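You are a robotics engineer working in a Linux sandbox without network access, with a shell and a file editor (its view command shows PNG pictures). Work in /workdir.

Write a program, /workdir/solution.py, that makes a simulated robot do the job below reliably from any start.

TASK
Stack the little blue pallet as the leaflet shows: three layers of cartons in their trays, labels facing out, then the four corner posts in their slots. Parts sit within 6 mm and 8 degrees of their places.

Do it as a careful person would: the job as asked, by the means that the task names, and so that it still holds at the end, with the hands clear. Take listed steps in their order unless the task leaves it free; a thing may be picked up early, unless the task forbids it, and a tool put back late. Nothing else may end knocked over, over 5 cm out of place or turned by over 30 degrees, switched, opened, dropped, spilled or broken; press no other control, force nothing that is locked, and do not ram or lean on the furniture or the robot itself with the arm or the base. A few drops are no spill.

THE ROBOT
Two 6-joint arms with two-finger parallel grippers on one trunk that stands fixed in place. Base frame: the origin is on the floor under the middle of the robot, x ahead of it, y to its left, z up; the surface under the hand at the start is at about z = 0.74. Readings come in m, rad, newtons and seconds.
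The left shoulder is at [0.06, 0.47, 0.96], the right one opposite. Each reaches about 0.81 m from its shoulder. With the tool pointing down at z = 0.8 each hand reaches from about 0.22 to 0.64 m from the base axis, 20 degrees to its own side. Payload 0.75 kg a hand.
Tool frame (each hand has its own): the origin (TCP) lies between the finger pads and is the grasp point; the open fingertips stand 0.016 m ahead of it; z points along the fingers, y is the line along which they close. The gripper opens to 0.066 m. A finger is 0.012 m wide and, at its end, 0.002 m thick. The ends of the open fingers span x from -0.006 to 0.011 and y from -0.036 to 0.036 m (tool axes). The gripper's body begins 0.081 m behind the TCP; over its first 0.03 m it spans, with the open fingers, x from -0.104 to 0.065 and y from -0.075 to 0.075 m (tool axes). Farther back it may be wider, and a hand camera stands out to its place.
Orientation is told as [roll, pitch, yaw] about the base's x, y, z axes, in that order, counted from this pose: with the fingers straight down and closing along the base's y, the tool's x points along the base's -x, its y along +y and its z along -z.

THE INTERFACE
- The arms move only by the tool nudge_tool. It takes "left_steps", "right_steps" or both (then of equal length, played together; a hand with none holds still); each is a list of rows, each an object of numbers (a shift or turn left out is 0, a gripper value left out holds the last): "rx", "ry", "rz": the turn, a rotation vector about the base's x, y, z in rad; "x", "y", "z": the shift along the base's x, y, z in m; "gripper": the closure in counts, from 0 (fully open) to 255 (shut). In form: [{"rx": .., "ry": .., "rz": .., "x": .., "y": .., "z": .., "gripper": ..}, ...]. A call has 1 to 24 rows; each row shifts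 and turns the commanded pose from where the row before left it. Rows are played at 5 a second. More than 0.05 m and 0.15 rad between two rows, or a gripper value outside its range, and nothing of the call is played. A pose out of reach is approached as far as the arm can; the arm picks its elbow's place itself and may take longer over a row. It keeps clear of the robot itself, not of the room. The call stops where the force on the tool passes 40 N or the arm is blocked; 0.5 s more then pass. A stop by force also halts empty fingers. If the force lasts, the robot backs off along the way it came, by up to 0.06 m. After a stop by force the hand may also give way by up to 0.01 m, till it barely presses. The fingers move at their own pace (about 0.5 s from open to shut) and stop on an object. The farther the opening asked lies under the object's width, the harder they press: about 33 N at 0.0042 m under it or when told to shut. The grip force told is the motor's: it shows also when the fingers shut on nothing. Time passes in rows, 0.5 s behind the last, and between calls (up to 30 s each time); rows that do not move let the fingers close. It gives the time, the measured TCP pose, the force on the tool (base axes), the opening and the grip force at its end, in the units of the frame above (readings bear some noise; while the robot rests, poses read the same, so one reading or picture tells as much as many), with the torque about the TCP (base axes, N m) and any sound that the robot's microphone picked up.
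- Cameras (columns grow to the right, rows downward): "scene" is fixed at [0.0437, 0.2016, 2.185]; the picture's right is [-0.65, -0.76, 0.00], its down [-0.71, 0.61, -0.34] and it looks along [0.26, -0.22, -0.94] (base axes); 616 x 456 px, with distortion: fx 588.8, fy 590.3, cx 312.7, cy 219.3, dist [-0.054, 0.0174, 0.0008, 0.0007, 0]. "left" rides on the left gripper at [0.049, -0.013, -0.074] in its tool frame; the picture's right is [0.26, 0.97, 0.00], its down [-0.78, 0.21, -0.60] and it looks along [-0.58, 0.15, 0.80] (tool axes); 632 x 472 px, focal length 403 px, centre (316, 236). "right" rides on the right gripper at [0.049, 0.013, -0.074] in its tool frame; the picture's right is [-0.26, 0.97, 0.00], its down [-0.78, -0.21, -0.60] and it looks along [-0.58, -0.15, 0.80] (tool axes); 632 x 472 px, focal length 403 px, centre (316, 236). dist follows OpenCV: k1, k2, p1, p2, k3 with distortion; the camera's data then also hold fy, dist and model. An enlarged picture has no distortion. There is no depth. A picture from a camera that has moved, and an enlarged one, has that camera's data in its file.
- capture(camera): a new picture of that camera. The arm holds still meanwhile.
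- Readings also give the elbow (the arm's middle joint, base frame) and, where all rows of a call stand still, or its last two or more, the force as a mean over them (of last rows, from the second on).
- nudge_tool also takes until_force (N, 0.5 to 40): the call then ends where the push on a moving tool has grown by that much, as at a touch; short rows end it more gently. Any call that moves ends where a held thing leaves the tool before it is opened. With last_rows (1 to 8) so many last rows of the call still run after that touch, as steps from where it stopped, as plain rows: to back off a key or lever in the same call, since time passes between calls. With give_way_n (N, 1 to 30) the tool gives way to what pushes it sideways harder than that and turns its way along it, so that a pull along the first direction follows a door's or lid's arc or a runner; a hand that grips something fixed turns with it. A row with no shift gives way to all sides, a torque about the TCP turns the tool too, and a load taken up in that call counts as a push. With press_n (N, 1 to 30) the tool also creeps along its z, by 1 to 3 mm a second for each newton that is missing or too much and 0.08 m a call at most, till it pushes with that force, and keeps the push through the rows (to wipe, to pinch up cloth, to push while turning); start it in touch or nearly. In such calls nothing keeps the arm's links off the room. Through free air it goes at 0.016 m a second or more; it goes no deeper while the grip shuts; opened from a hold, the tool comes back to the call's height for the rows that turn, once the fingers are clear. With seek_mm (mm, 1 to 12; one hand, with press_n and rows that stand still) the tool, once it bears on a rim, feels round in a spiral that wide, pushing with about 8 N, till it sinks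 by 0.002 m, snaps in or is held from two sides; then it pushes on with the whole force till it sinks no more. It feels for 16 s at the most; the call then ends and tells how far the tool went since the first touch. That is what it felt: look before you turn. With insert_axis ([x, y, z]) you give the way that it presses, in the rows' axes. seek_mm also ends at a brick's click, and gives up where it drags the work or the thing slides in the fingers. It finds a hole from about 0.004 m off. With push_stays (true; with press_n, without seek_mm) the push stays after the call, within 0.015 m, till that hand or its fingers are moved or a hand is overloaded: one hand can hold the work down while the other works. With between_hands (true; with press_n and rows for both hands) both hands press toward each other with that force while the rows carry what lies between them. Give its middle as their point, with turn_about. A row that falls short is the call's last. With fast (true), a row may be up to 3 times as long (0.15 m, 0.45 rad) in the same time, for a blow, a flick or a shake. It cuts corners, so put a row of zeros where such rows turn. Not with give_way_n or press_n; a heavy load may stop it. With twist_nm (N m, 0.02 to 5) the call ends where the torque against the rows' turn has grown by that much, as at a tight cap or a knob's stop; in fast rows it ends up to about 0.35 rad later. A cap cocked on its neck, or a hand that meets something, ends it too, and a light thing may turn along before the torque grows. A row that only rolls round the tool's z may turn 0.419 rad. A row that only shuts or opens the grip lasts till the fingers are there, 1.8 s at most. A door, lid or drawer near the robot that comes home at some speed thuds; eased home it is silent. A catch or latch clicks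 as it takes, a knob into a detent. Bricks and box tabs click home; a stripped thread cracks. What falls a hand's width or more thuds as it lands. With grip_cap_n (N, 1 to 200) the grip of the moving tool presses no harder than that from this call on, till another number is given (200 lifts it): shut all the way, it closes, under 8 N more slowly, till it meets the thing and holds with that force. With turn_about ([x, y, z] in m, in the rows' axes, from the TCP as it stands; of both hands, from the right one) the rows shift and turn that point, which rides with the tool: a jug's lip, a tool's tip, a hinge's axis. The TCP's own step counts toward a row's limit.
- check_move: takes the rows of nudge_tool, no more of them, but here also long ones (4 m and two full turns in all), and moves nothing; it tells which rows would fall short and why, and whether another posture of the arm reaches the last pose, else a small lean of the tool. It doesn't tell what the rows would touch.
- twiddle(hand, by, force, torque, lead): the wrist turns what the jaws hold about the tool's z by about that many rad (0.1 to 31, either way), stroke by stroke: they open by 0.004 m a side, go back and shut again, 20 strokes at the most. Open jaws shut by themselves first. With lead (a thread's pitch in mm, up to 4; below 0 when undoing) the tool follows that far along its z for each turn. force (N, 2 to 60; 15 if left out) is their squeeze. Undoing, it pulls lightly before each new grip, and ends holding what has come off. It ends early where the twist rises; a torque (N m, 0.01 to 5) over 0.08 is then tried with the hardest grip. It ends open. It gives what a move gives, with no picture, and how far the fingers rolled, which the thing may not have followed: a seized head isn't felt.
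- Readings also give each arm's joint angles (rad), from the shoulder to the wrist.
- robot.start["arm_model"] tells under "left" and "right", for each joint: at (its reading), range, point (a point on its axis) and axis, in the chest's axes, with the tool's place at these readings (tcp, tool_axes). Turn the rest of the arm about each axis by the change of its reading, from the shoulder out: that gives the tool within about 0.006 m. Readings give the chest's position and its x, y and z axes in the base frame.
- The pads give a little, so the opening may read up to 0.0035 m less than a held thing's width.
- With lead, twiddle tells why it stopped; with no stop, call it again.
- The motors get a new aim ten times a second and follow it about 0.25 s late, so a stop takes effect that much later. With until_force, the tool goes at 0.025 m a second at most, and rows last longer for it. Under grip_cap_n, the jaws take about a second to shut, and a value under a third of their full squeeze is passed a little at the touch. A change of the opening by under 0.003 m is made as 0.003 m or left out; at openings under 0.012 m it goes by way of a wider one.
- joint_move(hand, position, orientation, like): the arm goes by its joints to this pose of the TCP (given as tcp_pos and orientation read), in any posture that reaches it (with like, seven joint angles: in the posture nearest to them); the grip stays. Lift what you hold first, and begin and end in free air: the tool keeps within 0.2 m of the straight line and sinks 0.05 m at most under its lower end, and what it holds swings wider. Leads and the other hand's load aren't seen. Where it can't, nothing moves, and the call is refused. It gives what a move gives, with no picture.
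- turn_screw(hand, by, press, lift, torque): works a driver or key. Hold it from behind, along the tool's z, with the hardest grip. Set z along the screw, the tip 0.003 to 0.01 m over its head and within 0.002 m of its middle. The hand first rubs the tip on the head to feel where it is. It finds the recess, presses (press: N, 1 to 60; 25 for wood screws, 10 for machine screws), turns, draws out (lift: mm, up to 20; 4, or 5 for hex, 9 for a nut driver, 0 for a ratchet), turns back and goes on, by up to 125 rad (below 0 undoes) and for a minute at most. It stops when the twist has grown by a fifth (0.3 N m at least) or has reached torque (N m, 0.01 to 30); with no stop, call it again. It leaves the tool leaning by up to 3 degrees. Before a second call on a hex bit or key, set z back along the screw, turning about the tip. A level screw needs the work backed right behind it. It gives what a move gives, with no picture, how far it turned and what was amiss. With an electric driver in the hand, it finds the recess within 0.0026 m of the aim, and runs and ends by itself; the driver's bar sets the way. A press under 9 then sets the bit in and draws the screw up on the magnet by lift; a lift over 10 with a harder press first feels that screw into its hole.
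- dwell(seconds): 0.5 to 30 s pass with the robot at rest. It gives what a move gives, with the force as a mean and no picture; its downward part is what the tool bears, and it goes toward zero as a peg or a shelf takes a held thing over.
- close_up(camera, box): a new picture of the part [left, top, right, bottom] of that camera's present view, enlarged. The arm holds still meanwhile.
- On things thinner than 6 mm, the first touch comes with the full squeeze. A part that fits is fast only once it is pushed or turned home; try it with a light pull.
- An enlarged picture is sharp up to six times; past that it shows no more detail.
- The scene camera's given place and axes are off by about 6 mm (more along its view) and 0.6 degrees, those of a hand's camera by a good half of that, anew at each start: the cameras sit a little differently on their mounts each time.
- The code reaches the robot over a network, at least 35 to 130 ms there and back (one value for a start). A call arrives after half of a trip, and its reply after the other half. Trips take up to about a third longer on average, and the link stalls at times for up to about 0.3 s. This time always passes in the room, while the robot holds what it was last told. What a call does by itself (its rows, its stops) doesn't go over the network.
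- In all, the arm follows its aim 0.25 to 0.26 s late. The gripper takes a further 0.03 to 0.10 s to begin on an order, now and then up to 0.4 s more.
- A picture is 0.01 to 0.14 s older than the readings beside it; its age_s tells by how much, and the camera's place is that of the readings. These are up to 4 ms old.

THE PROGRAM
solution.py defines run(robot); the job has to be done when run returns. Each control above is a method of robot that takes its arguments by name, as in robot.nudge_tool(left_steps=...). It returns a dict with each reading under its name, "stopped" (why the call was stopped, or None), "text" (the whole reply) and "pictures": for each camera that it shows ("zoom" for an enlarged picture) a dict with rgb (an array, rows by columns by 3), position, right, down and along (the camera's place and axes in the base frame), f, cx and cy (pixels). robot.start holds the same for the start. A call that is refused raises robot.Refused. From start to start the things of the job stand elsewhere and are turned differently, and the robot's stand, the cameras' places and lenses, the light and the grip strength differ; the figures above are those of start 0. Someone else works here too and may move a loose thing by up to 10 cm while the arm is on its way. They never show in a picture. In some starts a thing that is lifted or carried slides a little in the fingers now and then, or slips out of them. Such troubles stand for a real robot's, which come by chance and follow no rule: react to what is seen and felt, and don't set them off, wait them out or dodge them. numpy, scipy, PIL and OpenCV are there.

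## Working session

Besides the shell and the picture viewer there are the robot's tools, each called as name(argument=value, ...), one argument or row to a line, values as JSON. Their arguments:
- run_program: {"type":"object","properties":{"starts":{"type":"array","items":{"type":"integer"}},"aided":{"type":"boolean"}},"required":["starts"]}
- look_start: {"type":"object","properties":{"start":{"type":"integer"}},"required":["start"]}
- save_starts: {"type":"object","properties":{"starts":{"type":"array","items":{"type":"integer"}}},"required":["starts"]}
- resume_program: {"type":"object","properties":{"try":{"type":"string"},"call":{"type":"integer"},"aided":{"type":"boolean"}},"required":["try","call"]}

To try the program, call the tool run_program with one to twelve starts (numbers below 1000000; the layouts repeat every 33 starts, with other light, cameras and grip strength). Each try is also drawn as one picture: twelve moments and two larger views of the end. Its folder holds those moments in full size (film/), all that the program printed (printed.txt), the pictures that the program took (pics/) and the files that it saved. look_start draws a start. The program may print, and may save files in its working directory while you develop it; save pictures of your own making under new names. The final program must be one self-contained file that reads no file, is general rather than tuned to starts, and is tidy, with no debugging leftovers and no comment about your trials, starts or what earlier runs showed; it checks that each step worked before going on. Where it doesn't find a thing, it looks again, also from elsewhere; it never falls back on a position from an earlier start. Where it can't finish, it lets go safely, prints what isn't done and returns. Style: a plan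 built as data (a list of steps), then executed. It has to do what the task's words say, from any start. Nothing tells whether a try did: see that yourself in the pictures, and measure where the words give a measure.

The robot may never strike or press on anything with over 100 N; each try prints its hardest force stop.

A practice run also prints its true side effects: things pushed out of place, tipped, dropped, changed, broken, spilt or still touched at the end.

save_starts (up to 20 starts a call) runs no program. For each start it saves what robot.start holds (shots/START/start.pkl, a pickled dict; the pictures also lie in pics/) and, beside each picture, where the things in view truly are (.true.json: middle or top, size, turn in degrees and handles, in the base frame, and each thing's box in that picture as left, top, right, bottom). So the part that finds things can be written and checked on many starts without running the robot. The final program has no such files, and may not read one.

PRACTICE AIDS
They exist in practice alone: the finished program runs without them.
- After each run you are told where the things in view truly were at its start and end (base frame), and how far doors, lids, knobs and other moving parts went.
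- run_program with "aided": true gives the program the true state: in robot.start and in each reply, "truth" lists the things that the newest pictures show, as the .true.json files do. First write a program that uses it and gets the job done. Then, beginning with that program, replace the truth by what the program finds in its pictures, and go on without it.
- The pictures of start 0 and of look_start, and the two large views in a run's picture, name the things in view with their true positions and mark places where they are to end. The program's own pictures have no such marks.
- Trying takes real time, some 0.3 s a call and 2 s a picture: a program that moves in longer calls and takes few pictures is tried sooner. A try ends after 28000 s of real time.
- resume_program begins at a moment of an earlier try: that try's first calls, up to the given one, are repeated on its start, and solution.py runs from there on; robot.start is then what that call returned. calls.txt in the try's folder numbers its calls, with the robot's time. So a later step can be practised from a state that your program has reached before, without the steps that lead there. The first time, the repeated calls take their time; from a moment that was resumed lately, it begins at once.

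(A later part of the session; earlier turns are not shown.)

```bash
cd /workdir && cat src/08_skills.py src/09_job.py
```

```text
# ---------------------------------------------------------------- handling the parts

IN_HAND = np.r_[np.array([0.8, 0.5, 0.8]) * MM, np.array([0.8, 1.2, 0.8]) * DEG]
SLIDE = np.r_[np.array([3, 0.5, 3]) * MM, np.array([1, 4, 1]) * DEG]
SET_DOWN = {"post": doubt(1.2, 1.5, 1.2, 2), **dict.fromkeys(("tray", *CARTONS), doubt(1.5, 0.3, 0.25, 1.5))}
POKES = np.array([(0, 0)] * 3 + [radius * np.array([np.cos(2.4 * k), np.sin(2.4 * k)])
                                 for k, radius in enumerate(np.linspace(0.7, 2, 13))]) * MM


def foot(body):
    """The lower corners of a body, in its own frame."""
    corners = body.shape.corners()
    return corners[corners[:, Z] == 0]


def pinch(body):
    """The frame of the fingertips, in that of the body between them."""
    return inverse(body.local) @ shift(*FINGERTIP)


def grips(arm, body):
    return arm.opening > max(HANDLING[body.kind].width - 5 * MM, 0.6 * MM)


class Handler:
    """Picks parts up and puts them down, looking before and after."""

    def __init__(self, cell, planner):
        self.cell, self.planner = cell, planner

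    def pick(self, arm, body, grasp):
        cell, handling, planned = self.cell, HANDLING[body.kind], body.pose()
        ready = arm.reach(planned @ grasp.tool @ STAND_OFF)
        cell.travel(arm, ready, grasp.opening)
        if not cell.look(arm, body):
            self.find(arm, body)
            cell.travel(arm, ready, grasp.opening)
        if apart(body.pose(), planned) > 0.02 or not self.planner.allows(arm, body, body.pose(), grasp):
            raise Setback(f"the {body.kind} has to be taken in another way")
        tool = body.pose() @ grasp.tool
        arm.glide([tool @ shift(z=-0.03), tool])
        if arm.settle(tool, 1.5 * MM, tries=3) > 4 * MM:
            raise Setback(f"the fingers do not get round the {body.kind}")
        arm.grip(0)
        if not grips(arm, body) or arm.opening > handling.width + (18 if grasp.square is not grasp.tool else 2) * MM:
            raise Setback(f"the fingers did not close on the {body.kind}")
        local = inverse(arm.pose()) @ body.pose()
        if arm.opening < handling.width + 1 * MM:
            local = displace(twist_of(local @ grasp.tool) * [1, 0, 1, 0, 1, 0]) @ inverse(grasp.square)
        if body in cell.load():
            self.jostle()
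        body.attach(arm, local, np.zeros(6))
        body.loosen(IN_HAND, pinch(body))
        arm.held = body
        arm.glide(raised(arm.pose(), handling.hover))

    def find(self, arm, body):
        """Looks from farther off for a part that does not show under the hand."""
        base = body.column()[-1]
        before = base.pose()
        if not self.cell.inspect(arm, body):
            if base is body or not base.lost and apart(base.pose(), before) < 0.01:
                self.cell.lose(body)
            raise Setback(f"the {body.kind} is not where it should be")

    def check_load(self, arm):
        """Measures how the load sits in the fingers, and what else shows. Returns the parts found."""
        cell, body, view = self.cell, arm.held, arm.photograph()
        if not grips(arm, body):
            raise Setback(f"the {body.kind} has slipped out of the fingers")
        found = []
        for slide in (0.15, 1, 2.5)[:1 if body.kind == "tray" else 3]:
            if not found:
                body.loosen(SLIDE * slide, pinch(body))
                found += [body] * bool(cell.measure(view, body, max_reach=130))
        found += cell.review(view)
        cell.study(view, found)
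        return found

    def holding(self, arm, target):
        """The tool pose that puts the load at a target."""
        return target @ inverse(arm.held.local)

    def bring(self, arm, target, tolerance, tries=4):
        """Moves the load until its foot is within a tolerance of a pose."""
        arm.settle(self.holding(arm, target), tolerance, carry(arm.held.local, foot(arm.held)), tries)

    def offsets(self, arm, target):
        return carry(arm.held.pose(), foot(arm.held)) - carry(target, foot(arm.held))

    def sink(self, arm, target, press=0.0):
        """Moves the load gently down to a pose, or a little past it; tells how high above the pose it stays."""
        arm.glide(self.holding(arm, raised(target, -press)), GENTLE, free=False)
        return self.offsets(arm, target)[:, Z].mean()

    def lower(self, arm, target, tolerances=()):
        """Brings the load all but to rest, anew for each tolerance that it misses; tells how high it stays."""
        for tolerance in (*tolerances, np.inf):
            for press in (0, 2 * MM, 4 * MM):
                height = self.sink(arm, target, press)
                if height < 1.5 * MM:
                    break
            if height > 1.5 * MM or norm(self.offsets(arm, target)[:, :2], axis=1).max() < tolerance:
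                return height
            arm.glide(raised(arm.pose(), 0.003), GENTLE)

    def release(self, arm, support, target):
        """Opens the fingers, draws back and looks at the part."""
        body, pose = arm.held, arm.held.pose()
        resting = target if body.kind == "post" and support else upright(*pose[:2, 3], heading(pose), target[Z, 3])
        if body.kind == "tray" and support:
            resting = support.nearest_twin(resting)
        arm.grip(HANDLING[body.kind].grasps[0].opening)
        arm.held = None
        body.attach(support, resting if support is None else inverse(support.pose()) @ resting, SET_DOWN[body.kind])
        arm.glide(arm.pose() @ STAND_OFF)
        if not self.cell.look(arm, body):
            self.find(arm, body)

    def set_down(self, arm, spot):
        body = arm.held
        self.cell.travel(arm, arm.reach(self.holding(arm, raised(spot, HANDLING[body.kind].hover))))
        self.check_load(arm)
        self.bring(arm, raised(spot, 0.008), 3 * MM, 2)
        if self.lower(arm, spot) > 0.009:
            raise Setback(f"something is under the {body.kind}")
        self.release(arm, None, spot)

    def let_go(self, arm):
        """The last resort: lowers the load until it meets something, and opens the fingers."""
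        for _ in range(40):
            if self.sink(arm, raised(arm.held.pose(), -0.008)) > 0.005:
                break
        arm.grip(min(arm.opening + 0.014, WIDE_OPEN))
        self.cell.lose(arm.held)
        arm.held = None
        arm.glide(arm.pose() @ STAND_OFF)

    def jostle(self, force=1.0):
        """Allows for the pallet and its top layer having been nudged."""
        self.cell.pallet.loosen(force * doubt(0.3, 0, 0, 0.15))
        for body in self.cell.top_layer():
            body.loosen(force * doubt(0.5, 0.05, 0.05, 0.4))

    def approach(self, arm, target):
        """Carries the load to above the stack, so that the stack shows beside it, and checks both."""
        body, tool = arm.held, self.holding(arm, target)
        side = np.sign(0.01 * HANDS[arm.hand] - body.local[Y, 3])
        across = (self.cell.pallet.pose() - tool @ shift(y=0.03 * side))[:2, 3]
        poses = np.array([shift(*share * across, height) @ tool for share, height in grid((1, 0.7, 0.3, 0), (0.1, 0.07))])
        joints, reached = arm.solve(poses)
        found = []
        for goal in joints[reached][::3]:
            self.cell.travel(arm, goal)
            found = self.check_load(arm)
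            if any(part is not body for part in found):
                break
        else:
            if reached.any():
                raise Setback("the stack does not show where it should be")
        if not self.planner.allows(arm, body, target, present_grasp(body)):
            raise Setback(f"the {body.kind} has slid too far in the fingers")

    def stack_tray(self, arm, support, seat):
        def goal(height):
            return self.cell.pallet.pose() @ raised(seat, height)

        self.approach(arm, goal(0))
        self.cell.travel(arm, arm.reach(self.holding(arm, goal(0.04))))
        arm.glide(self.holding(arm, goal(0.008)))
        self.check_load(arm)
        height = self.lower(arm, goal(0), np.array([0.7, 0.8, 0.9, 1.1, 1.4]) * MM)
        self.jostle()
        if height > 0.007:
            raise Setback("the tray does not go down")
        self.release(arm, support, goal(0))

    def stack_carton(self, arm, tray, seat):
        """Comes down outside the neighbours, moves in to pass the tray's rim, and sets the carton down."""
        carton, local = arm.held, raised(seat, -tray.seat()[Z, 3])

        def goal(height, outward=0.0):
            return tray.pose() @ shift(*outward * np.sign(seat[:2, 3]), height) @ local

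        self.approach(arm, goal(0))
        self.cell.travel(arm, arm.reach(self.holding(arm, goal(0.052, 0.006))))
        arm.glide([self.holding(arm, goal(height, 0.006)) for height in (0.045, 0.021)])
        for inward in (1.2 * MM, 2.8 * MM, 4.5 * MM):
            if carton not in self.check_load(arm):
                raise Setback("the carton does not sit in the fingers as it should")
            self.bring(arm, goal(0.018, -inward), 1.5 * MM, 3)
            if self.sink(arm, goal(0.005, -inward)) < 3.5 * MM and self.lower(arm, goal(0), [2 * MM]) < 4 * MM:
                self.jostle()
                return self.release(arm, tray, goal(0))
            arm.glide(raised(arm.pose(), 0.012))
            self.jostle(4)
        raise Setback("the carton does not go down")

    def insert_post(self, arm, pallet, seat):
        """Lines the foot up with its slot by eye and pokes, in a widening ring, until it goes in."""
        post = arm.held

        def goal(height, aside=(0.0, 0.0)):
            return pallet.pose() @ seat @ shift(*aside, (DECK - SLOT_FLOOR) * MM + height)

        self.cell.travel(arm, arm.reach(self.holding(arm, goal(0.011, (0.012, 0.012)))))
        found = self.check_load(arm)
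        if post not in found or len(found) < 2 or not self.planner.allows(arm, post, goal(-0.022), present_grasp(post)):
            raise Setback("the post cannot be lined up with its slot")
        for aside in POKES:
            for _ in range(3):
                self.bring(arm, goal(0.004, aside), 0.6 * MM, 2)
                self.check_load(arm)
                if norm(self.offsets(arm, goal(0, aside)).mean(0)[:2]) < 0.8 * MM:
                    break
            if self.sink(arm, goal(0, aside), 0.005) < -0.002 and self.sink(arm, goal(0, aside), 0.013) < -0.008:
                break
            arm.glide(raised(arm.pose(), 0.004 - min(self.offsets(arm, goal(0))[:, Z].mean(), 0)), GENTLE)
            self.jostle()
            self.check_load(arm)
        else:
            raise Setback("the post does not find its slot")
        self.sink(arm, pallet.pose() @ seat, 0.002)
        self.jostle()
        self.release(arm, pallet, pallet.pose() @ seat)

    def drag(self, stroke):
        """Presses the fingertips lightly on top of a body and draws it along."""
        cell, (_, arm, body, tools, opening) = self.cell, stroke
        start = body.pose()
        cell.travel(arm, arm.reach(raised(tools[0], 0.04)), max(opening, 0.04))
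        if not cell.look(arm, body):
            self.find(arm, body)
            cell.travel(arm, arm.reach(raised(tools[0], 0.04)), max(opening, 0.04))
        if apart(body.pose(), start) > 0.012:
            raise Setback(f"the {body.kind} is not where it was")
        tools = shift(*(body.pose() - start)[:3, 3]) @ tools
        arm.glide(raised(tools[0], 0.012), opening=opening)
        arm.glide([raised(tools[0], 0.004), raised(tools[0], -DRAG_PRESS)], free=False)
        arm.glide(raised(tools, -DRAG_PRESS), 0.012, free=False)
        body.attach(None, flattened(shift(*(arm.pose() - tools[0])[:3, 3]) @ body.pose()), doubt(10, 0.3, 0.15, 12))
        arm.rise(0.04)
        if not cell.inspect(arm, body, 0.28):
            cell.lose(body)
            raise Setback(f"the {body.kind} did not follow the hand")


# ---------------------------------------------------------------- the job

Slot = namedtuple("Slot", "kind pose under")
Step = namedtuple("Step", "name action slot")
LAYERS = (("brown", 1), ("yellow", -1), ("brown", 1))
ATTEMPTS = 8


def poses_for(body, slot):
    """The ways in which a body may sit in a slot; a carton has its label on the slot's +y side."""
    quarters = range(4) if body.kind == "tray" else [2 * (body.kind in CARTONS and body.label < 0)]
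    return [slot.pose @ turn(Z, k * QUARTER) for k in quarters]


def misfit(body, slot):
    """How far a stacked body's middle is from its place, and by what angle it is turned."""
    middle = shift(*body.shape.corners().mean(0))
    twists = [twist_of(inverse(pose @ middle) @ body.seat() @ middle) for pose in poses_for(body, slot)]
    return min(((norm(twist[:3]), norm(twist[3:])) for twist in twists), key=lambda pair: pair[1])


def fits(body, slot, leeway):
    """Whether a body sits well: neatly with no leeway, just within the job's measure with a leeway of 1."""
    distance, angle = misfit(body, slot)
    overhang = np.abs(carry(body.seat(), foot(body))[:, :2]).max() - body.shape.high[:, X].max()
    return (distance < (3.6 + 2 * leeway) * MM and angle < (4 + 3.5 * leeway) * DEG
            and (body.kind != "tray" or overhang < (1.1 + 2.9 * leeway) * MM))


class Job:
    """The steps of the plan. Each one looks at the state of things first, so it can be begun again."""

    def __init__(self, robot, slots):
        self.cell, self.slots = Cell(robot), slots
        self.planner = Planner(self.cell)
        self.handler = Handler(self.cell, self.planner)
        self.calibrated, self.placings = [], {id(slot): 0 for slot in slots}

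    def take_stock(self):
        cell = self.cell
        cell.survey_from_above()
        for arm in 2 * list(cell.arms.values()):
            if arm not in self.calibrated:
                self.calibrated += [arm] * cell.calibrate(arm)
            if arm not in self.calibrated:
                cell.sweep()
        cell.sweep()
        if cell.pallet.lost or len(self.calibrated) < len(cell.arms):
            raise Setback("the pallet is not to be seen")

    def account_for_all(self):
        self.cell.glance()
        if any(not body.searched for body in self.cell.missing()):
            self.cell.search()
        if self.cell.pallet.lost:
            self.cell.pallet.searched = False
            raise Setback("the pallet is not to be seen")

    def set_aside(self, moves):
        move = first_move(moves)
        self.handler.pick(move.arm, move.body, move.grasp)
        self.handler.set_down(move.arm, move.target)

    def fetch_pallet(self):
        cell, planner = self.cell, self.planner
        self.account_for_all()
        planner.choose_way()
        for _ in range(10):
            blockers = planner.blockers(planner.way)
            if not blockers:
                break
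            self.set_aside(planner.stop_over(body) for body in blockers)
            self.account_for_all()
        if planner.blockers(planner.way) != []:
            raise Setback("the pallet's way is not clear")
        for goal in (planner.way[len(planner.way) // 2 - 1], planner.way[-1]):
            for _ in range(4):
                if apart(cell.pallet.pose(), goal) > 0.014:
                    self.handler.drag(first_move([planner.stroke(cell.pallet, goal)]))
        if apart(cell.pallet.pose(), planner.way[-1]) > 0.025:
            raise Setback("the pallet does not come")
        planner.way = []

    def occupant(self, slot):
        near = [body for body in self.cell.load() if body.kind == slot.kind and misfit(body, slot)[0] < 0.025]
        return near[0] if near else None

    def holds(self, slot, leeway=1.0):
        return slot is None or self.occupant(slot) is not None and fits(self.occupant(slot), slot, leeway)

    def in_the_way(self, slot):
        """What has to come off the pallet before a slot can be worked on, in that order."""
        load, seated = self.cell.load(), [self.occupant(other) for other in self.slots]
        posts = [body for body in load if body.kind == "post"]
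        above = [body for body in load if "post" not in (body.kind, slot.kind) and body is not self.occupant(slot)
                 and body.seat()[Z, 3] > slot.pose[Z, 3] + 1.5 * MM]
        lifts_tray = "tray" in [slot.kind] + [body.kind for body in above]
        return posts * lifts_tray + [body for body in load if body in above or body not in seated]

    def fill(self, slot):
        """Gets a part of the right kind into a slot, by way of the table if no single move does it."""
        cell, planner = self.cell, self.planner
        for _ in range(20):
            if self.holds(slot, min(self.placings[id(slot)] / 8, 1)) or not self.holds(slot.under):
                return
            self.account_for_all()
            if self.in_the_way(slot):
                self.set_aside([planner.stop_over(self.in_the_way(slot)[0])])
                continue
            loose = [body for body in cell.present(cell.load()) if body.kind == slot.kind]
            loose.sort(key=lambda body: apart(body.pose(), cell.pallet.pose()))
            choice = [self.occupant(slot)] if self.occupant(slot) else loose
            targets = {body: [cell.pallet.pose() @ pose for pose in poses_for(body, slot)] for body in choice}
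            moves = [planner.direct(body, targets[body]) for body in choice]
            move = cheapest([m._replace(cost=m.cost + 12 * apart(m.body.pose(), cell.pallet.pose())) for m in moves if m])
            if move is None:
                self.bring_nearer(choice, targets)
            elif slot.kind in CARTONS and abs(move.body.label) < LABEL_SURE:
                if not cell.read_label(move.body):
                    self.set_aside([planner.stop_over(move.body)])
            else:
                self.place(move, slot)
        raise Setback(f"no {slot.kind} stays in its place")

    def bring_nearer(self, choice, targets):
        """Carries one of some parts to a better place, or else draws it nearer, or else clears the way to it."""
        planner = self.planner
        move = first(planner.stop_over(body, targets[body]) for body in choice)
        far = [body for body in choice if move is None and body.kind in CARTONS and body.parent is None]
        stroke = first(planner.draw_in(body) for body in far)
        if stroke is not None:
            self.handler.drag(stroke)
        else:
            self.set_aside(itertools.chain([move], map(planner.make_room, choice)))

    def place(self, move, slot):
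        cell, handler = self.cell, self.handler
        seat = inverse(cell.pallet.pose()) @ move.target
        support = cell.pallet if slot.under is None else self.occupant(slot.under)
        put = {"tray": handler.stack_tray, "post": handler.insert_post}.get(slot.kind, handler.stack_carton)
        handler.pick(move.arm, move.body, move.grasp)
        put(move.arm, support, seat)
        self.placings[id(slot)] += 1
        cell.survey_stack(move.arm)

    def recover(self):
        """Gets the hands empty and up after a setback, and sees whether the stack has suffered."""
        cell = self.cell
        for arm in cell.arms.values():
            if arm.held is not None and not grips(arm, arm.held):
                cell.lose(arm.held)
                arm.held = None
            if arm.held is None and arm.opening < 0.055:
                arm.grip(min(arm.opening + 0.014, WIDE_OPEN))
            cell.disengage(arm)
            if arm.held is not None:
                self.handler.set_down(arm, first_move([self.planner.stop_over(arm.held, holder=arm)]).target)
        if cell.load():
            cell.survey_stack(self.planner.builder)

    def stand_clear(self):
        for arm in self.cell.arms.values():
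            self.cell.park(arm)

    def withdraw(self):
        """Ends safely when the job cannot be finished."""
        for arm in self.cell.arms.values():
            if arm.held is not None:
                self.handler.let_go(arm)
        self.stand_clear()


def make_plan():
    plan = [Step("find the parts", Job.take_stock, None), Step("draw the pallet within reach", Job.fetch_pallet, None)]
    tray = None
    for layer, (colour, mirror) in enumerate(LAYERS):
        floor = (DECK + layer * (TRAY_FLOOR + CARTON_HEIGHT)) * MM
        tray = Slot("tray", shift(z=floor), tray)
        plan.append(Step(f"tray {layer + 1}", Job.fill, tray))
        for k in range(4):
            pose = turn(Z, -mirror * k * QUARTER) @ shift(mirror * 23 * MM, 43 * MM, floor + TRAY_FLOOR * MM)
            plan.append(Step(f"carton {k + 1} of layer {layer + 1}", Job.fill, Slot(colour, pose, tray)))
    for corner in range(4):
        plan.append(Step(f"post {corner + 1}", Job.fill, Slot("post", post_seat(corner, 76, SLOT_FLOOR), None)))
    return plan + [Step("stand clear", Job.stand_clear, None)]


def carry_out(job, step):
    trouble = None
    for _ in range(ATTEMPTS):
        try:
            if trouble is not None:
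                job.recover()
            return step.action(job, *[step.slot] * (step.slot is not None))
        except (Setback, job.cell.robot.Refused, np.linalg.LinAlgError) as setback:
            trouble = setback
    raise GiveUp(trouble)


def run(robot):
    plan = make_plan()
    job, done = Job(robot, [step.slot for step in plan if step.slot]), 0
    try:
        for _ in range(3 * len(plan)):
            carry_out(job, plan[done])
            done = next((k for k in range(done + 1) if not job.holds(plan[k].slot)), done + 1)
            if done == len(plan):
                print("The pallet is stacked.")
                return
        raise GiveUp("the stack keeps shifting")
    except GiveUp as reason:
        print(f"Stopped because {reason}. Not done: {', '.join(step.name for step in plan[done:])}.")
    with contextlib.suppress(Setback, robot.Refused):
        job.withdraw()
```

```bash
cd /workdir; ls dev tmp; cat dev/build.py dev/hook.py dev/common.py dev/full.py
```

```text
dev:
ba1.py
ba2.py
ba3.py
ba4.py
base0.py
build.py
cal1.py
camstats.py
common.py
dog.py
e1.py
e2.py
e3.py
e4.py
e5.py
e6.py
err1.py
err2.py
err3.py
err4.py
err5.py
exp_drag.py
exp_far.py
fr.py
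fr2.py
fr3.py
full.py
geo.py
geo2.py
hook.py
kin0.py
lib.py
look.py
montage.py
mount.py
occ.py
pd.py
reach.py
reach2.py
rect.py
rk.py
rk2.py
show.sh
sim.py
simall.sh
stats.py
tile.py
vis0.py
x1.py
x2.py
x3.py
x4.py

tmp:
a.png
a.py
b.png
col.npy
col.py
col2.py
desync.py
det.py
e1.py
ed.py
err_006_start3.pkl
err_006_start7.pkl
fake.py
far.py
lab.py
lag.py
log.pkl
m0.png
m12.png
m18.png
m6.png
map.png
map.py
mount.pkl
obs_013_start12.pkl
obs_013_start7.pkl
p.png
pokes.py
racks.pkl
s0.txt
s1.txt
series.py
slides.py
slides2.py
solution.py
src_v1
src_v2
src_v3
src_v4
src_v5
t.png
t.py
t0.png
t1.png
t2.png
t3.png
t4.png
t5.png
vac.py
views_013_start12.pkl
views_013_start7.pkl
w4.py
import sys,glob
src=''.join(open(f).read() for f in sorted(glob.glob('/workdir/src/*.py')))
if sys.argv[1]!='final':
    src+=open('/workdir/dev/hook.py').read()+open('/workdir/dev/common.py').read()+open('/workdir/dev/'+sys.argv[1]+'.py').read()
compile(src,'solution.py','exec'); open('/workdir/solution.py','w').write(src); print(len(src.splitlines()),'lines')

# ======== development hook (never in the final program)
import threading as _th, os as _os, sys as _sys, faulthandler as _fh, pickle as _pk, time as _time, types as _types, zlib as _zl, traceback as _tb
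np.set_printoptions(precision=2,suppress=True,linewidth=220)
def _dog(seconds):
    def bite():
        log('WATCHDOG'); 
        try: _fh.dump_traceback(file=_LOG)
        except Exception: pass
        print('WATCHDOG',flush=True); _os._exit(3)
    t=_th.Timer(seconds,bite); t.daemon=True; t.start()
_LOG=None; _STATE=dict(clock=0,calls=0,pics=0,truth=None,cell=None,view=None,draw=None)
def log(*a):
    if _LOG: print('%6.1f c%d'%(_STATE['clock'],_STATE['calls']),*a,file=_LOG,flush=True)
    else: print(*a)
def name(b): return f"{b.kind}{_STATE['cell'].bodies.index(b)}"
def mmdeg(T): return twist_of(T)/doubt(1,1,1,1)
class _Robot:
    def __init__(s,r): s._r=r; s.start=r.start; s.Refused=r.Refused
    def __getattr__(s,k):
        f=getattr(s._r,k)
        def call(**kw):
            r=f(**kw); _STATE['calls']+=1; _STATE['clock']=r.get('clock',_STATE['clock'])
            if r.get('truth'): _STATE['truth']=r['truth']
            if r.get('stopped'): log('STOPPED',r['stopped'],r['text'][:500])
            elif 'sound' in r.get('text','') or 'thud' in r.get('text',''): log('SOUND',r['text'][-300:])
            for p in r.get('pictures',{}).values(): _STATE['pic']=p
            _STATE['reply']=r
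            return r
        return call
def snapshot(cell):
    idx={id(n):i for i,n in enumerate(cell.belief.nodes)}; out=[]
    for n in cell.belief.nodes:
        d={k:v for k,v in n.__dict__.items() if k not in('belief','robot','mount','camera','parent','held')}
        d['parent']=idx.get(id(n.parent)); 
        if isinstance(n,Arm): d['held']=idx.get(id(n.held))
        out.append(d)
    return dict(nodes=out,P=cell.belief.covariance.astype(np.float64),mat=cell.mat_tint,clock=_STATE['clock'],calls=_STATE['calls'])
def restore(cell,s):
    N=cell.belief.nodes
    for n,d in zip(N,s['nodes']):
        n.__dict__.update(d); n.parent=None if d['parent'] is None else N[d['parent']]
        if 'held' in d: n.held=None if d['held'] is None else N[d['held']]
    cell.belief.covariance=s['P'].copy(); cell.mat_tint=s['mat']
def _flush():
    v=_STATE['view']
    if v is not None and v._n:
        cv2.imwrite('v%03d.jpg'%v._n,v._im,[1,80]); _STATE['view']=None
def _install(files=True):
    ci=Cell.__init__
    def init(s,robot): ci(s,robot); _STATE['cell']=s
    Cell.__init__=init
    vc=View.classify
    def classify(v,mat):
        vc(v,mat)
        if files: _flush()
        _STATE['pics']+=1; v._n=_STATE['pics']; _STATE['view']=v
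        im=v.rgb[:,:,::-1].copy(); im[v.hidden>0]=(im[v.hidden>0]*.7+[60,0,0]).astype(np.uint8); v._im=cv2.resize(im,None,fx=1.5,fy=1.5,interpolation=cv2.INTER_CUBIC)
        c=_STATE['cell']; cam=c.belief.nodes.index(v.camera)
        log('VIEW',v._n,'cam',{3:'left',7:'right'}.get(cam,'scene'))
        if files:
            p={k:x for k,x in _STATE['pic'].items() if k!='rgb'}; p['png']=cv2.imencode('.png',v.rgb)[1]
            with open('snaps.pkl','ab') as f: _pk.dump((v._n,_zl.compress(_pk.dumps(dict(s=snapshot(c),cam=cam,pic=p,hidden=v.hidden,mat=mat,truth=_STATE['truth'])),1)),f)
    View.classify=classify
    cm=Cell.match
    def match(s,view,body,guess=None,max_reach=60):
        m=cm(s,view,body,guess,max_reach)
        if m is not None and hasattr(view,'_im'):
            ok=m.share>.55 and m.length>.04 and (m.support>.2 or body.in_hand()); S=view.edge_samples(body.shape,m.pose,s.scene([body]))
            if S is not None:
                for p in view.project(carry(m.pose,S.points))[0]: cv2.circle(view._im,tuple(np.round((p*1.5+.25)*8).astype(int).tolist()),9,(0,255,0) if ok else (0,0,255),-1,shift=3)
            log('   ',name(body).ljust(9),'ok' if ok else 'NO','sh %.2f su %.2f L %3d chi %4.1f'%(m.share,m.support,m.length/MM,m.surprise),mmdeg(inverse(body.pose())@m.pose))
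        elif max_reach==60: log('   ',name(body),'no match')
        return m
    Cell.match=match
    si=Setback.__init__
    def sinit(s,*a): si(s,*a); log('SETBACK',*a); _STATE['sb']=_STATE.get('sb',0)+1
    Setback.__init__=sinit
def report(cell):
    tr=_STATE['truth'] or []
    for b in cell.bodies:
        s=''
        if tr and not b.lost and b.kind not in('post','rack','leaflet'):
            t=min(tr,key=lambda t:norm(b.centre()-t['centre'])); s=f"err {(b.centre()-t['centre'])/MM} yaw {wrap(heading(b.pose())/DEG-t['yaw'],360/b.shape.symmetry):.1f}"
            if b.kind in CARTONS: s+=' label %.1f %s'%(b.label,'ok' if b.label*np.cos(heading(b.pose())-t['yaw']*DEG)<0 else 'WRONG' if b.label else '?')
        log(name(b).ljust(9),'LOST' if b.lost else '',b.centre()*1000,'%.1f'%(heading(b.pose())/DEG),s)
    for a in cell.arms.values():
        P=cell.belief.covariance
        log(a.hand,'off',a.offsets/DEG,'base',mmdeg(inverse(SHOULDERS[a.hand])@a.parent.local),'mount',mmdeg(inverse(camera_mount(a.hand))@a.mount.local),'lag',a.extra_lag.ravel()/DEG)
def devrun(robot,body,seconds):
    global _LOG
    _LOG=open('log.txt','w'); _dog(seconds); _install(); _STATE['truth']=robot.start.get('truth'); t=_time.time()
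    try: body(_Robot(robot))
    except Exception: log(_tb.format_exc()); print(_tb.format_exc()[-600:])
    _flush()
    if _STATE['cell']: report(_STATE['cell'])
    print('real %.0f s, cpu %.0f s, %d pictures'%(_time.time()-t,_time.process_time(),_STATE['pics']))
def truth_of(b):
    tr=_STATE['truth']; t=min(tr,key=lambda t:norm(b.centre()-t['centre'])); return t['centre'],t['yaw'],t['tilt']
def keep(cell):
    with open('keep.pkl','ab') as f: _pk.dump((_STATE['calls'],snapshot(cell)),f)
    log('KEEP')
def stock(robot):
    cell=Cell(robot); cell.survey_from_above()
    for arm in cell.arms.values(): cell.calibrate(arm)
    cell.sweep()
    return cell
def prepare(robot):
    cell=stock(robot)
    P=Planner(cell); H=Handler(cell,P); P.choose_way(); log('way',P.way[3][:2,3],P.way[-1][:2,3])
    for _ in range(6):
        B=P.blockers(P.way)
        if not B: break
        m=cheapest([P.stop_over(b) for b in B[:3]]); log('MOVE',m.arm.hand,name(m.body),m.cost,m.target[:2,3])
        H.pick(m.arm,m.body,m.grasp); H.set_down(m.arm,m.target)
    for goal in (P.way[3],P.way[-1]):
        for _ in range(3):
            if apart(cell.pallet.pose(),goal)<.012: break
            H.drag_pallet(goal); log('dragged',cell.pallet.centre(),heading(cell.pallet.pose())/DEG)
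    P.way=[]
    return cell,P,H
def zoom(arm,point,fn,half=60):
    v=_STATE['view']; p=v.project(point[None])[0][0]; p=np.clip(p,[half,half*.75],[632-half,472-half*.75])
    im=arm.robot.close_up(camera=arm.hand,box=[int(p[0]-half),int(p[1]-half*.75),int(p[0]+half),int(p[1]+half*.75)])['pictures']['zoom']['rgb']; cv2.imwrite(fn,im[:,:,::-1])
_run=run
def _wrap(cls,fn,before=None,after=None):
    f=getattr(cls,fn)
    def g(s,*a,**k):
        if before: before(s,*a,**k)
        r=f(s,*a,**k)
        if after: after(s,r,*a,**k)
        return r
    setattr(cls,fn,g)
def _gd(g): return 'tilt %.0f %s'%(lean(g.tool@DOWN)/DEG,'ROUGH' if g.rough else '')
_wrap(Handler,'pick',lambda s,arm,b,g:log('PICK',arm.hand,name(b),np.round(b.centre()[:2],2),_gd(g)),lambda s,r,arm,b,g:log('  gap %.1f'%(arm.opening/MM)))
_wrap(Handler,'set_down',lambda s,arm,t:log('SETDOWN',np.round(t[:2,3],2)))
_wrap(Handler,'sink',None,lambda s,r,arm,t,*a:log('    sink %.1f'%(r/MM),(s.offsets(arm,t).mean(0)@t[:3,:2])/MM))
_wrap(Cell,'survey_stack',None,lambda s,r,arm:log('  stack',*['%s%s'%(name(b),np.round([b.seat()[0,3]/MM,b.seat()[1,3]/MM,wrap(heading(b.seat()),QUARTER)/DEG],1)) for b in s.top_layer()]))
_wrap(Cell,'lose',lambda s,b:log('LOSE',name(b)))
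_wrap(Handler,'release',lambda s,arm,p,t:_STATE.update(b=arm.held),lambda s,r,arm,p,t:log('  released',name(_STATE['b']),mmdeg(inverse(p.pose()@_STATE.get('pl',np.eye(4)) if 0 else t)@_STATE['b'].pose())))
_wrap(Handler,'drag',lambda s,st:log('DRAG',st.arm.hand,name(st.body),st.body.centre()[:2]*1000,(st.tools[-1]-st.tools[0])[:2,3]*1000,'tilt %.0f'%(lean(st.tools[0]@DOWN)/DEG)),lambda s,r,st:log('DRAGGED',st.body.centre()[:2]*1000))
_wrap(Cell,'search',lambda s:log('SEARCH',[name(b) for b in s.missing()]),lambda s,r:log('SEARCHED',[name(b) for b in s.missing()]))
_wrap(Cell,'adopt',None,lambda s,r,v,b,g:log('ADOPT',name(b),r,g[:2,3]) if _STATE['pics']>8 else 0)
_co=carry_out
def _keep(job):
    with open('keep.pkl','ab') as f: _pk.dump((_STATE['calls'],_zl.compress(_pk.dumps(dict(s=snapshot(job.cell),step=_STATE['step'])),1)),f)
def carry_out(job,step):
    _STATE['job']=job; _STATE['step']=step.name; _keep(job); log('STEP',step.name); _co(job,step)
def _summary():
    job=_STATE['job']; out=[]
    for sl in job.slots:
        b=job.occupant(sl)
        out.append('-' if b is None else '%s%.1f'%(b.kind[0],misfit(b,sl)[0]/MM))
    print('worst',max([o[1:] for o in out]),'placed',sum(o!='-' for o in out),'| setbacks',_STATE.get('sb',0)); log('SUMMARY',*out)
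def body(robot):
    try: _run(robot)
    finally: _summary()
def run(robot): devrun(robot,body,2500)
```

```bash
cd /workdir && cat dev/lib.py dev/sim.py dev/show.sh tmp/ed.py dev/exp_far.py; ls runs | tail -30
```

```text
import glob,pickle,json,os,zlib,sys,time
os.environ['OMP_NUM_THREADS']='1'
for _f in sorted(glob.glob('/workdir/src/*.py')): exec(compile(open(_f).read(),_f,'exec'))
exec(open('/workdir/dev/hook.py').read())
class Stub:
    class Refused(Exception): pass
    def __init__(s,start): s.start=pickle.load(open(f'/workdir/shots/{start%33}/start.pkl','rb'))
def layout(s):
    th={}
    for c in ['scene','left','right']:
        for t in json.load(open(f'/workdir/shots/{s}/pics/000_{c}.true.json'))['things']: th[(t['name'],tuple(t['centre']))]=t
    return list(th.values())
def snaps(run):
    out={}
    with open(glob.glob(f'/workdir/runs/{run}/snaps.pkl')[0],'rb') as f:
        for _ in range(5000):
            try: n,z=pickle.load(f); out[n]=z
            except Exception: break
    return out
def load_view(cell,z,state=True):
    d=pickle.loads(zlib.decompress(z))
    if state: restore(cell,d['s'])
    p=d['pic']; p['rgb']=cv2.imdecode(p['png'],1); v=View(p,cell.belief.nodes[d['cam']]); v.hidden=d['hidden']; _STATE['truth']=d['truth']; v.classify(d['mat']); return v,d
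def undistorted(p):
    K=np.array([[p['f'],0,p['cx']-.5],[0,p['fy'],p['cy']-.5],[0,0,1]]); K2=K.copy(); K2[1,1]=p['f']
    return dict(p,rgb=cv2.undistort(p['rgb'],K,np.array(p['dist'],float),None,K2))
def keeps(run):
    out=[]
    with open(f'/workdir/runs/{run}/keep.pkl','rb') as f:
        for _ in range(500):
            try: c,z=pickle.load(f); out.append((c,pickle.loads(zlib.decompress(z))))
            except Exception: break
    return out
def state(z): return pickle.loads(zlib.decompress(z))
# offline: run the real job logic on true layouts with ideal handling, without the robot
exec(open('/workdir/dev/lib.py').read())
racks=pickle.load(open('/workdir/tmp/racks.pkl','rb'))
def true_cell(s,cell=None,noise=0,rng=None):
    cell=cell or Cell(Stub(s)); _STATE['cell']=cell
    L={}
    for t in layout(s): L[(t['name'],round(t['centre'][0],2),round(t['centre'][1],2))]=t
    v=View(undistorted(cell.scene_picture),cell.overhead); v.classify(v.mat_tint())
    C=[t for t in L.values() if 'carton' in t['name']]; ys=[]
    G=v.detect('pallet')+v.detect('tray')+v.detect('brown')+v.detect('yellow'); pairs=[]
    for g in G:
        t=min(L.values(),key=lambda t:norm(t['centre'][:2]-g[:2,3])); pairs.append(g[:2,3]-t['centre'][:2])
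    off=np.median(pairs,0)
    for t in C:
        P=carry(upright(*(t['centre'][:2]+off),t['yaw']*DEG),grid((-30,-15,0,15,30),(-15,-9,9,15),(40,))*MM); px=v.project(P)[0]
        y,b=v.lookup(v.colours['yellow'],px).sum(),v.lookup(v.colours['brown'],px).sum(); ys.append((y-b)/(y+b+2)-t['centre'][1])
    yel=set(np.argsort(ys)[-4:])
    for t in L.values():
        kind='pallet' if 'pallet' in t['name'] else 'tray' if 'tray' in t['name'] else 'yellow' if C.index(t) in yel else 'brown'
        b=[b for b in cell.missing() if b.kind==kind]
        if not b: print('extra',t); continue
        b=b[0]; b.lost=False; b.local=upright(*t['centre'][:2],t['yaw']*DEG); b.label=-3
    for b,k in((cell.rack,'rack'),(cell.leaflet,'leaflet')):
        b.local=flattened(racks[s%33][k]); b.lost=False
    if cell.leaflet.local[0,3]<.5: cell.leaflet.local=upright(.71,0.03,0)
    return cell
def tag(arm,b,g): return f"{arm.hand[0]}{name(b)[0]}{name(b)[-2:].lstrip('wnyt')}{'R' if g.rough else ''}"
OUT=[]
class Ideal(Handler):
    def pick(s,arm,b,g):
        s.tag=tag(arm,b,g); arm.reading=arm.reach(b.pose()@g.tool@STAND_OFF); b.attach(arm,inverse(g.square),np.zeros(6)); arm.held=b
    def put(s,arm,parent,pose,mark):
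        b=arm.held; arm.held=None; b.attach(parent,pose if parent is None else inverse(parent.pose())@pose,np.zeros(6)); OUT.append(mark+s.tag); arm.reading=PARKED
    def set_down(s,arm,spot): s.put(arm,None,spot,'~')
    def stack_tray(s,arm,sup,seat): s.put(arm,sup,s.cell.pallet.pose()@seat,'')
    stack_carton=insert_post=stack_tray
    def drag(s,st):
        d=(st.tools[-1]-st.tools[0])[:3,3]; d*=1-.006/norm(d); st.body.local=shift(*d)@st.body.local
        OUT.append(f"DRAG-{st.arm.hand[0]}-{name(st.body)}({norm(d)*1000:.0f}mm,side{abs(d@st.body.local[:3,1])/norm(d):.1f},tilt{lean(st.tools[0]@DOWN)/DEG:.0f})" if st.body.kind!='pallet' else '>')
def simulate(s,prepare=None):
    t0=time.time(); OUT.clear(); plan=make_plan(); job=Job(Stub(s),[p.slot for p in plan if p.slot]); cell=true_cell(s,job.cell)
    job.handler=Ideal(cell,job.planner); job.account_for_all=lambda:0; cell.survey_stack=lambda a:0
    for a in cell.arms.values(): a.reading=PARKED
    if prepare: prepare(cell)
    try:
        for p in plan[1:-1]: p.action(job,*[p.slot]*(p.slot is not None))
    except (Setback,GiveUp) as e: OUT.append(f'STUCK {p.name}: {e}')
    g=cell.pallet.pose(); print(s,'lost%d'%len(cell.missing()),'r%.3f'%apart(g,SHOULDERS['right']),*[o for o in OUT if o[0] in '~>DSl' or 'R' in o],'n',len(OUT),'t%.0f'%(time.time()-t0),flush=True)
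    return job
if __name__=='__main__':
    for s in eval(sys.argv[1]): simulate(s)
#!/bin/bash
# show.sh run start [from to]: the main events of a log
awk -v a=${3:-0} -v b=${4:-99999} '$1>=a && $1<=b' /workdir/runs/$1_start$2/log.txt | grep -v -E '^ *[0-9.]+ c[0-9]+     |VIEW|  gap|^ *[0-9.]+ c[0-9]+ (pallet0|leaflet1|rack2|tray[0-9]|yellow[0-9]|brown[0-9]+|post[0-9]+|left|right) ' | cut -c1-${W:-120}
def sub(f,a,b,n=1):
    f='/workdir/src/'+[x for x in __import__('os').listdir('/workdir/src') if x.startswith(f)][0]
    s=open(f).read(); assert s.count(a)>=1,(f,a); open(f,'w').write(s.replace(a,b,n))
def func(f,start,new):
    """replaces the def that begins with `start` (with its indentation) by new text"""
    import re
    f='/workdir/src/'+[x for x in __import__('os').listdir('/workdir/src') if x.startswith(f)][0]
    L=open(f).read().split('\n'); i=[k for k,l in enumerate(L) if l.startswith(start)]; assert len(i)==1,(f,start,i); i=i[0]
    ind=len(start)-len(start.lstrip()); j=i+1
    while j<len(L) and (not L[j].strip() or len(L[j])-len(L[j].lstrip())>ind): j+=1
    while not L[j-1].strip(): j-=1
    L[i:j]=new.strip('\n').split('\n') if new else []
    if not new: del L[i]
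    open(f,'w').write('\n'.join(L))
def _snap(run,n):
    with open(f'/workdir/runs/{run}/snaps.pkl','rb') as f:
        for _ in range(3000):
            k,z=_pk.load(f)
            if k==n: return _pk.loads(_zl.decompress(z))['s']
def resumed(robot,run,n,start):
    st=_pk.load(open(f'/workdir/shots/{start%33}/start.pkl','rb')); robot.start=st
    cell=Cell(robot); restore(cell,_snap(run,n)); return cell
def body(robot):
    cell=resumed(robot,'019_start33',88,33)
    P=Planner(cell); H=Handler(cell,P); arm=cell.arms['left']
    b=min([b for b in cell.present() if b.kind=='brown'],key=lambda b:norm(b.centre()[:2]-[.462,.217]))
    def F(): 
        r=robot.dwell(seconds=.5); arm.read(r); return np.array(r['left_force'])
    way=1
    for kind,t in (('tilt',50),('tilt',40),('tilt',30),('tilt',20),('rev',40),('rev',25),('skew',45),('skew',55),('hook',50),('tilt',45),('tilt',35),('tilt',25),('tilt',10)):
        p=b.pose(); out=p[:3,3]-SHOULDERS['left'][:3,3]; out=p[:3,1]*np.sign(p[:3,1]@out); yaw=np.arctan2(out[1],out[0]); top=p[:3,3]+[0,0,.04]; over=12; op=0.
        if kind=='tilt': T=fingers_at(top-.003*out+[0,0,.005*np.sin(t*DEG)],yaw,t*DEG)
        if kind=='rev': T=fingers_at(top+.004*out+[0,0,.009*np.sin(t*DEG)],yaw+np.pi,-t*DEG)
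        if kind=='skew':
            op=.036; T=fingers_at(top-.010*out,yaw+QUARTER,0,-t*DEG)
            if T[:3,2]@out<0: T=fingers_at(top-.010*out,yaw+QUARTER,0,t*DEG)
            T=T@shift(y=-op/2*np.sign(T[2,1]))
        if kind=='hook': T=fingers_at(top+.034*out+[0,0,.000],yaw,t*DEG); over=9
        w=1 if kind in('skew','hook') else way
        tools=shift(*np.outer(-.016*w*out,np.linspace(0,1,3)))@T
        j,ok=arm.solve(np.concatenate([tools,raised(tools[:1],.03)]),.603)
        room=cell.obstacles([b]).clearance(*arm.balls(j,op)).min()
        if not ok.all() or room<.003: print(kind,t,'not possible',ok,room,j[0]); continue
        cell.travel(arm,arm.reach(raised(tools[0],.03)),.05); cell.look(arm,b); c0=truth_of(b)
        arm.glide(raised(tools[0],0.012),opening=op); f0=F()
        arm.follow(arm.solve(np.array([raised(tools[0],0.004),raised(tools[0],-over*MM)]))[0],CAREFUL,free=False); z0=(arm.pose()-tools[0])[2,3]; f1=F()
        arm.follow(arm.solve(raised(tools,-over*MM))[0],0.012,free=False); moved=(arm.pose()-tools[0])[:3,3]; f2=F()
        arm.rise(.04); arm.grip(.06); arm.photograph(); c1=truth_of(b); got=-(np.array(c1[0])-c0[0])@out/MM
        print(kind,t,'z0 %.1f'%(z0/MM),'hand %.1f z %.1f'%(-moved@out/MM,moved[2]/MM),'thing %.1f'%got,'yaw',c1[1]-c0[1],'Fz',f1[2],f2[2])
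        if abs(got)>5: way=-np.sign(got)
        b.attach(None,flattened(shift(*(np.array(c1[0])-c0[0]))@b.pose()),doubt(3,.3,.15,8))
def run(robot): devrun(robot,body,400)
018_start1
018_start6
019_start103
019_start138
019_start176
019_start213
019_start248
019_start282
019_start318
019_start33
019_start355
019_start393
019_start427
019_start68
020_start213
021_start33
022_start33
023_start33
024_start462
024_start501
024_start545
024_start576
024_start596
024_start631
024_start678
024_start714
024_start751
024_start770
024_start820
024_start828
```

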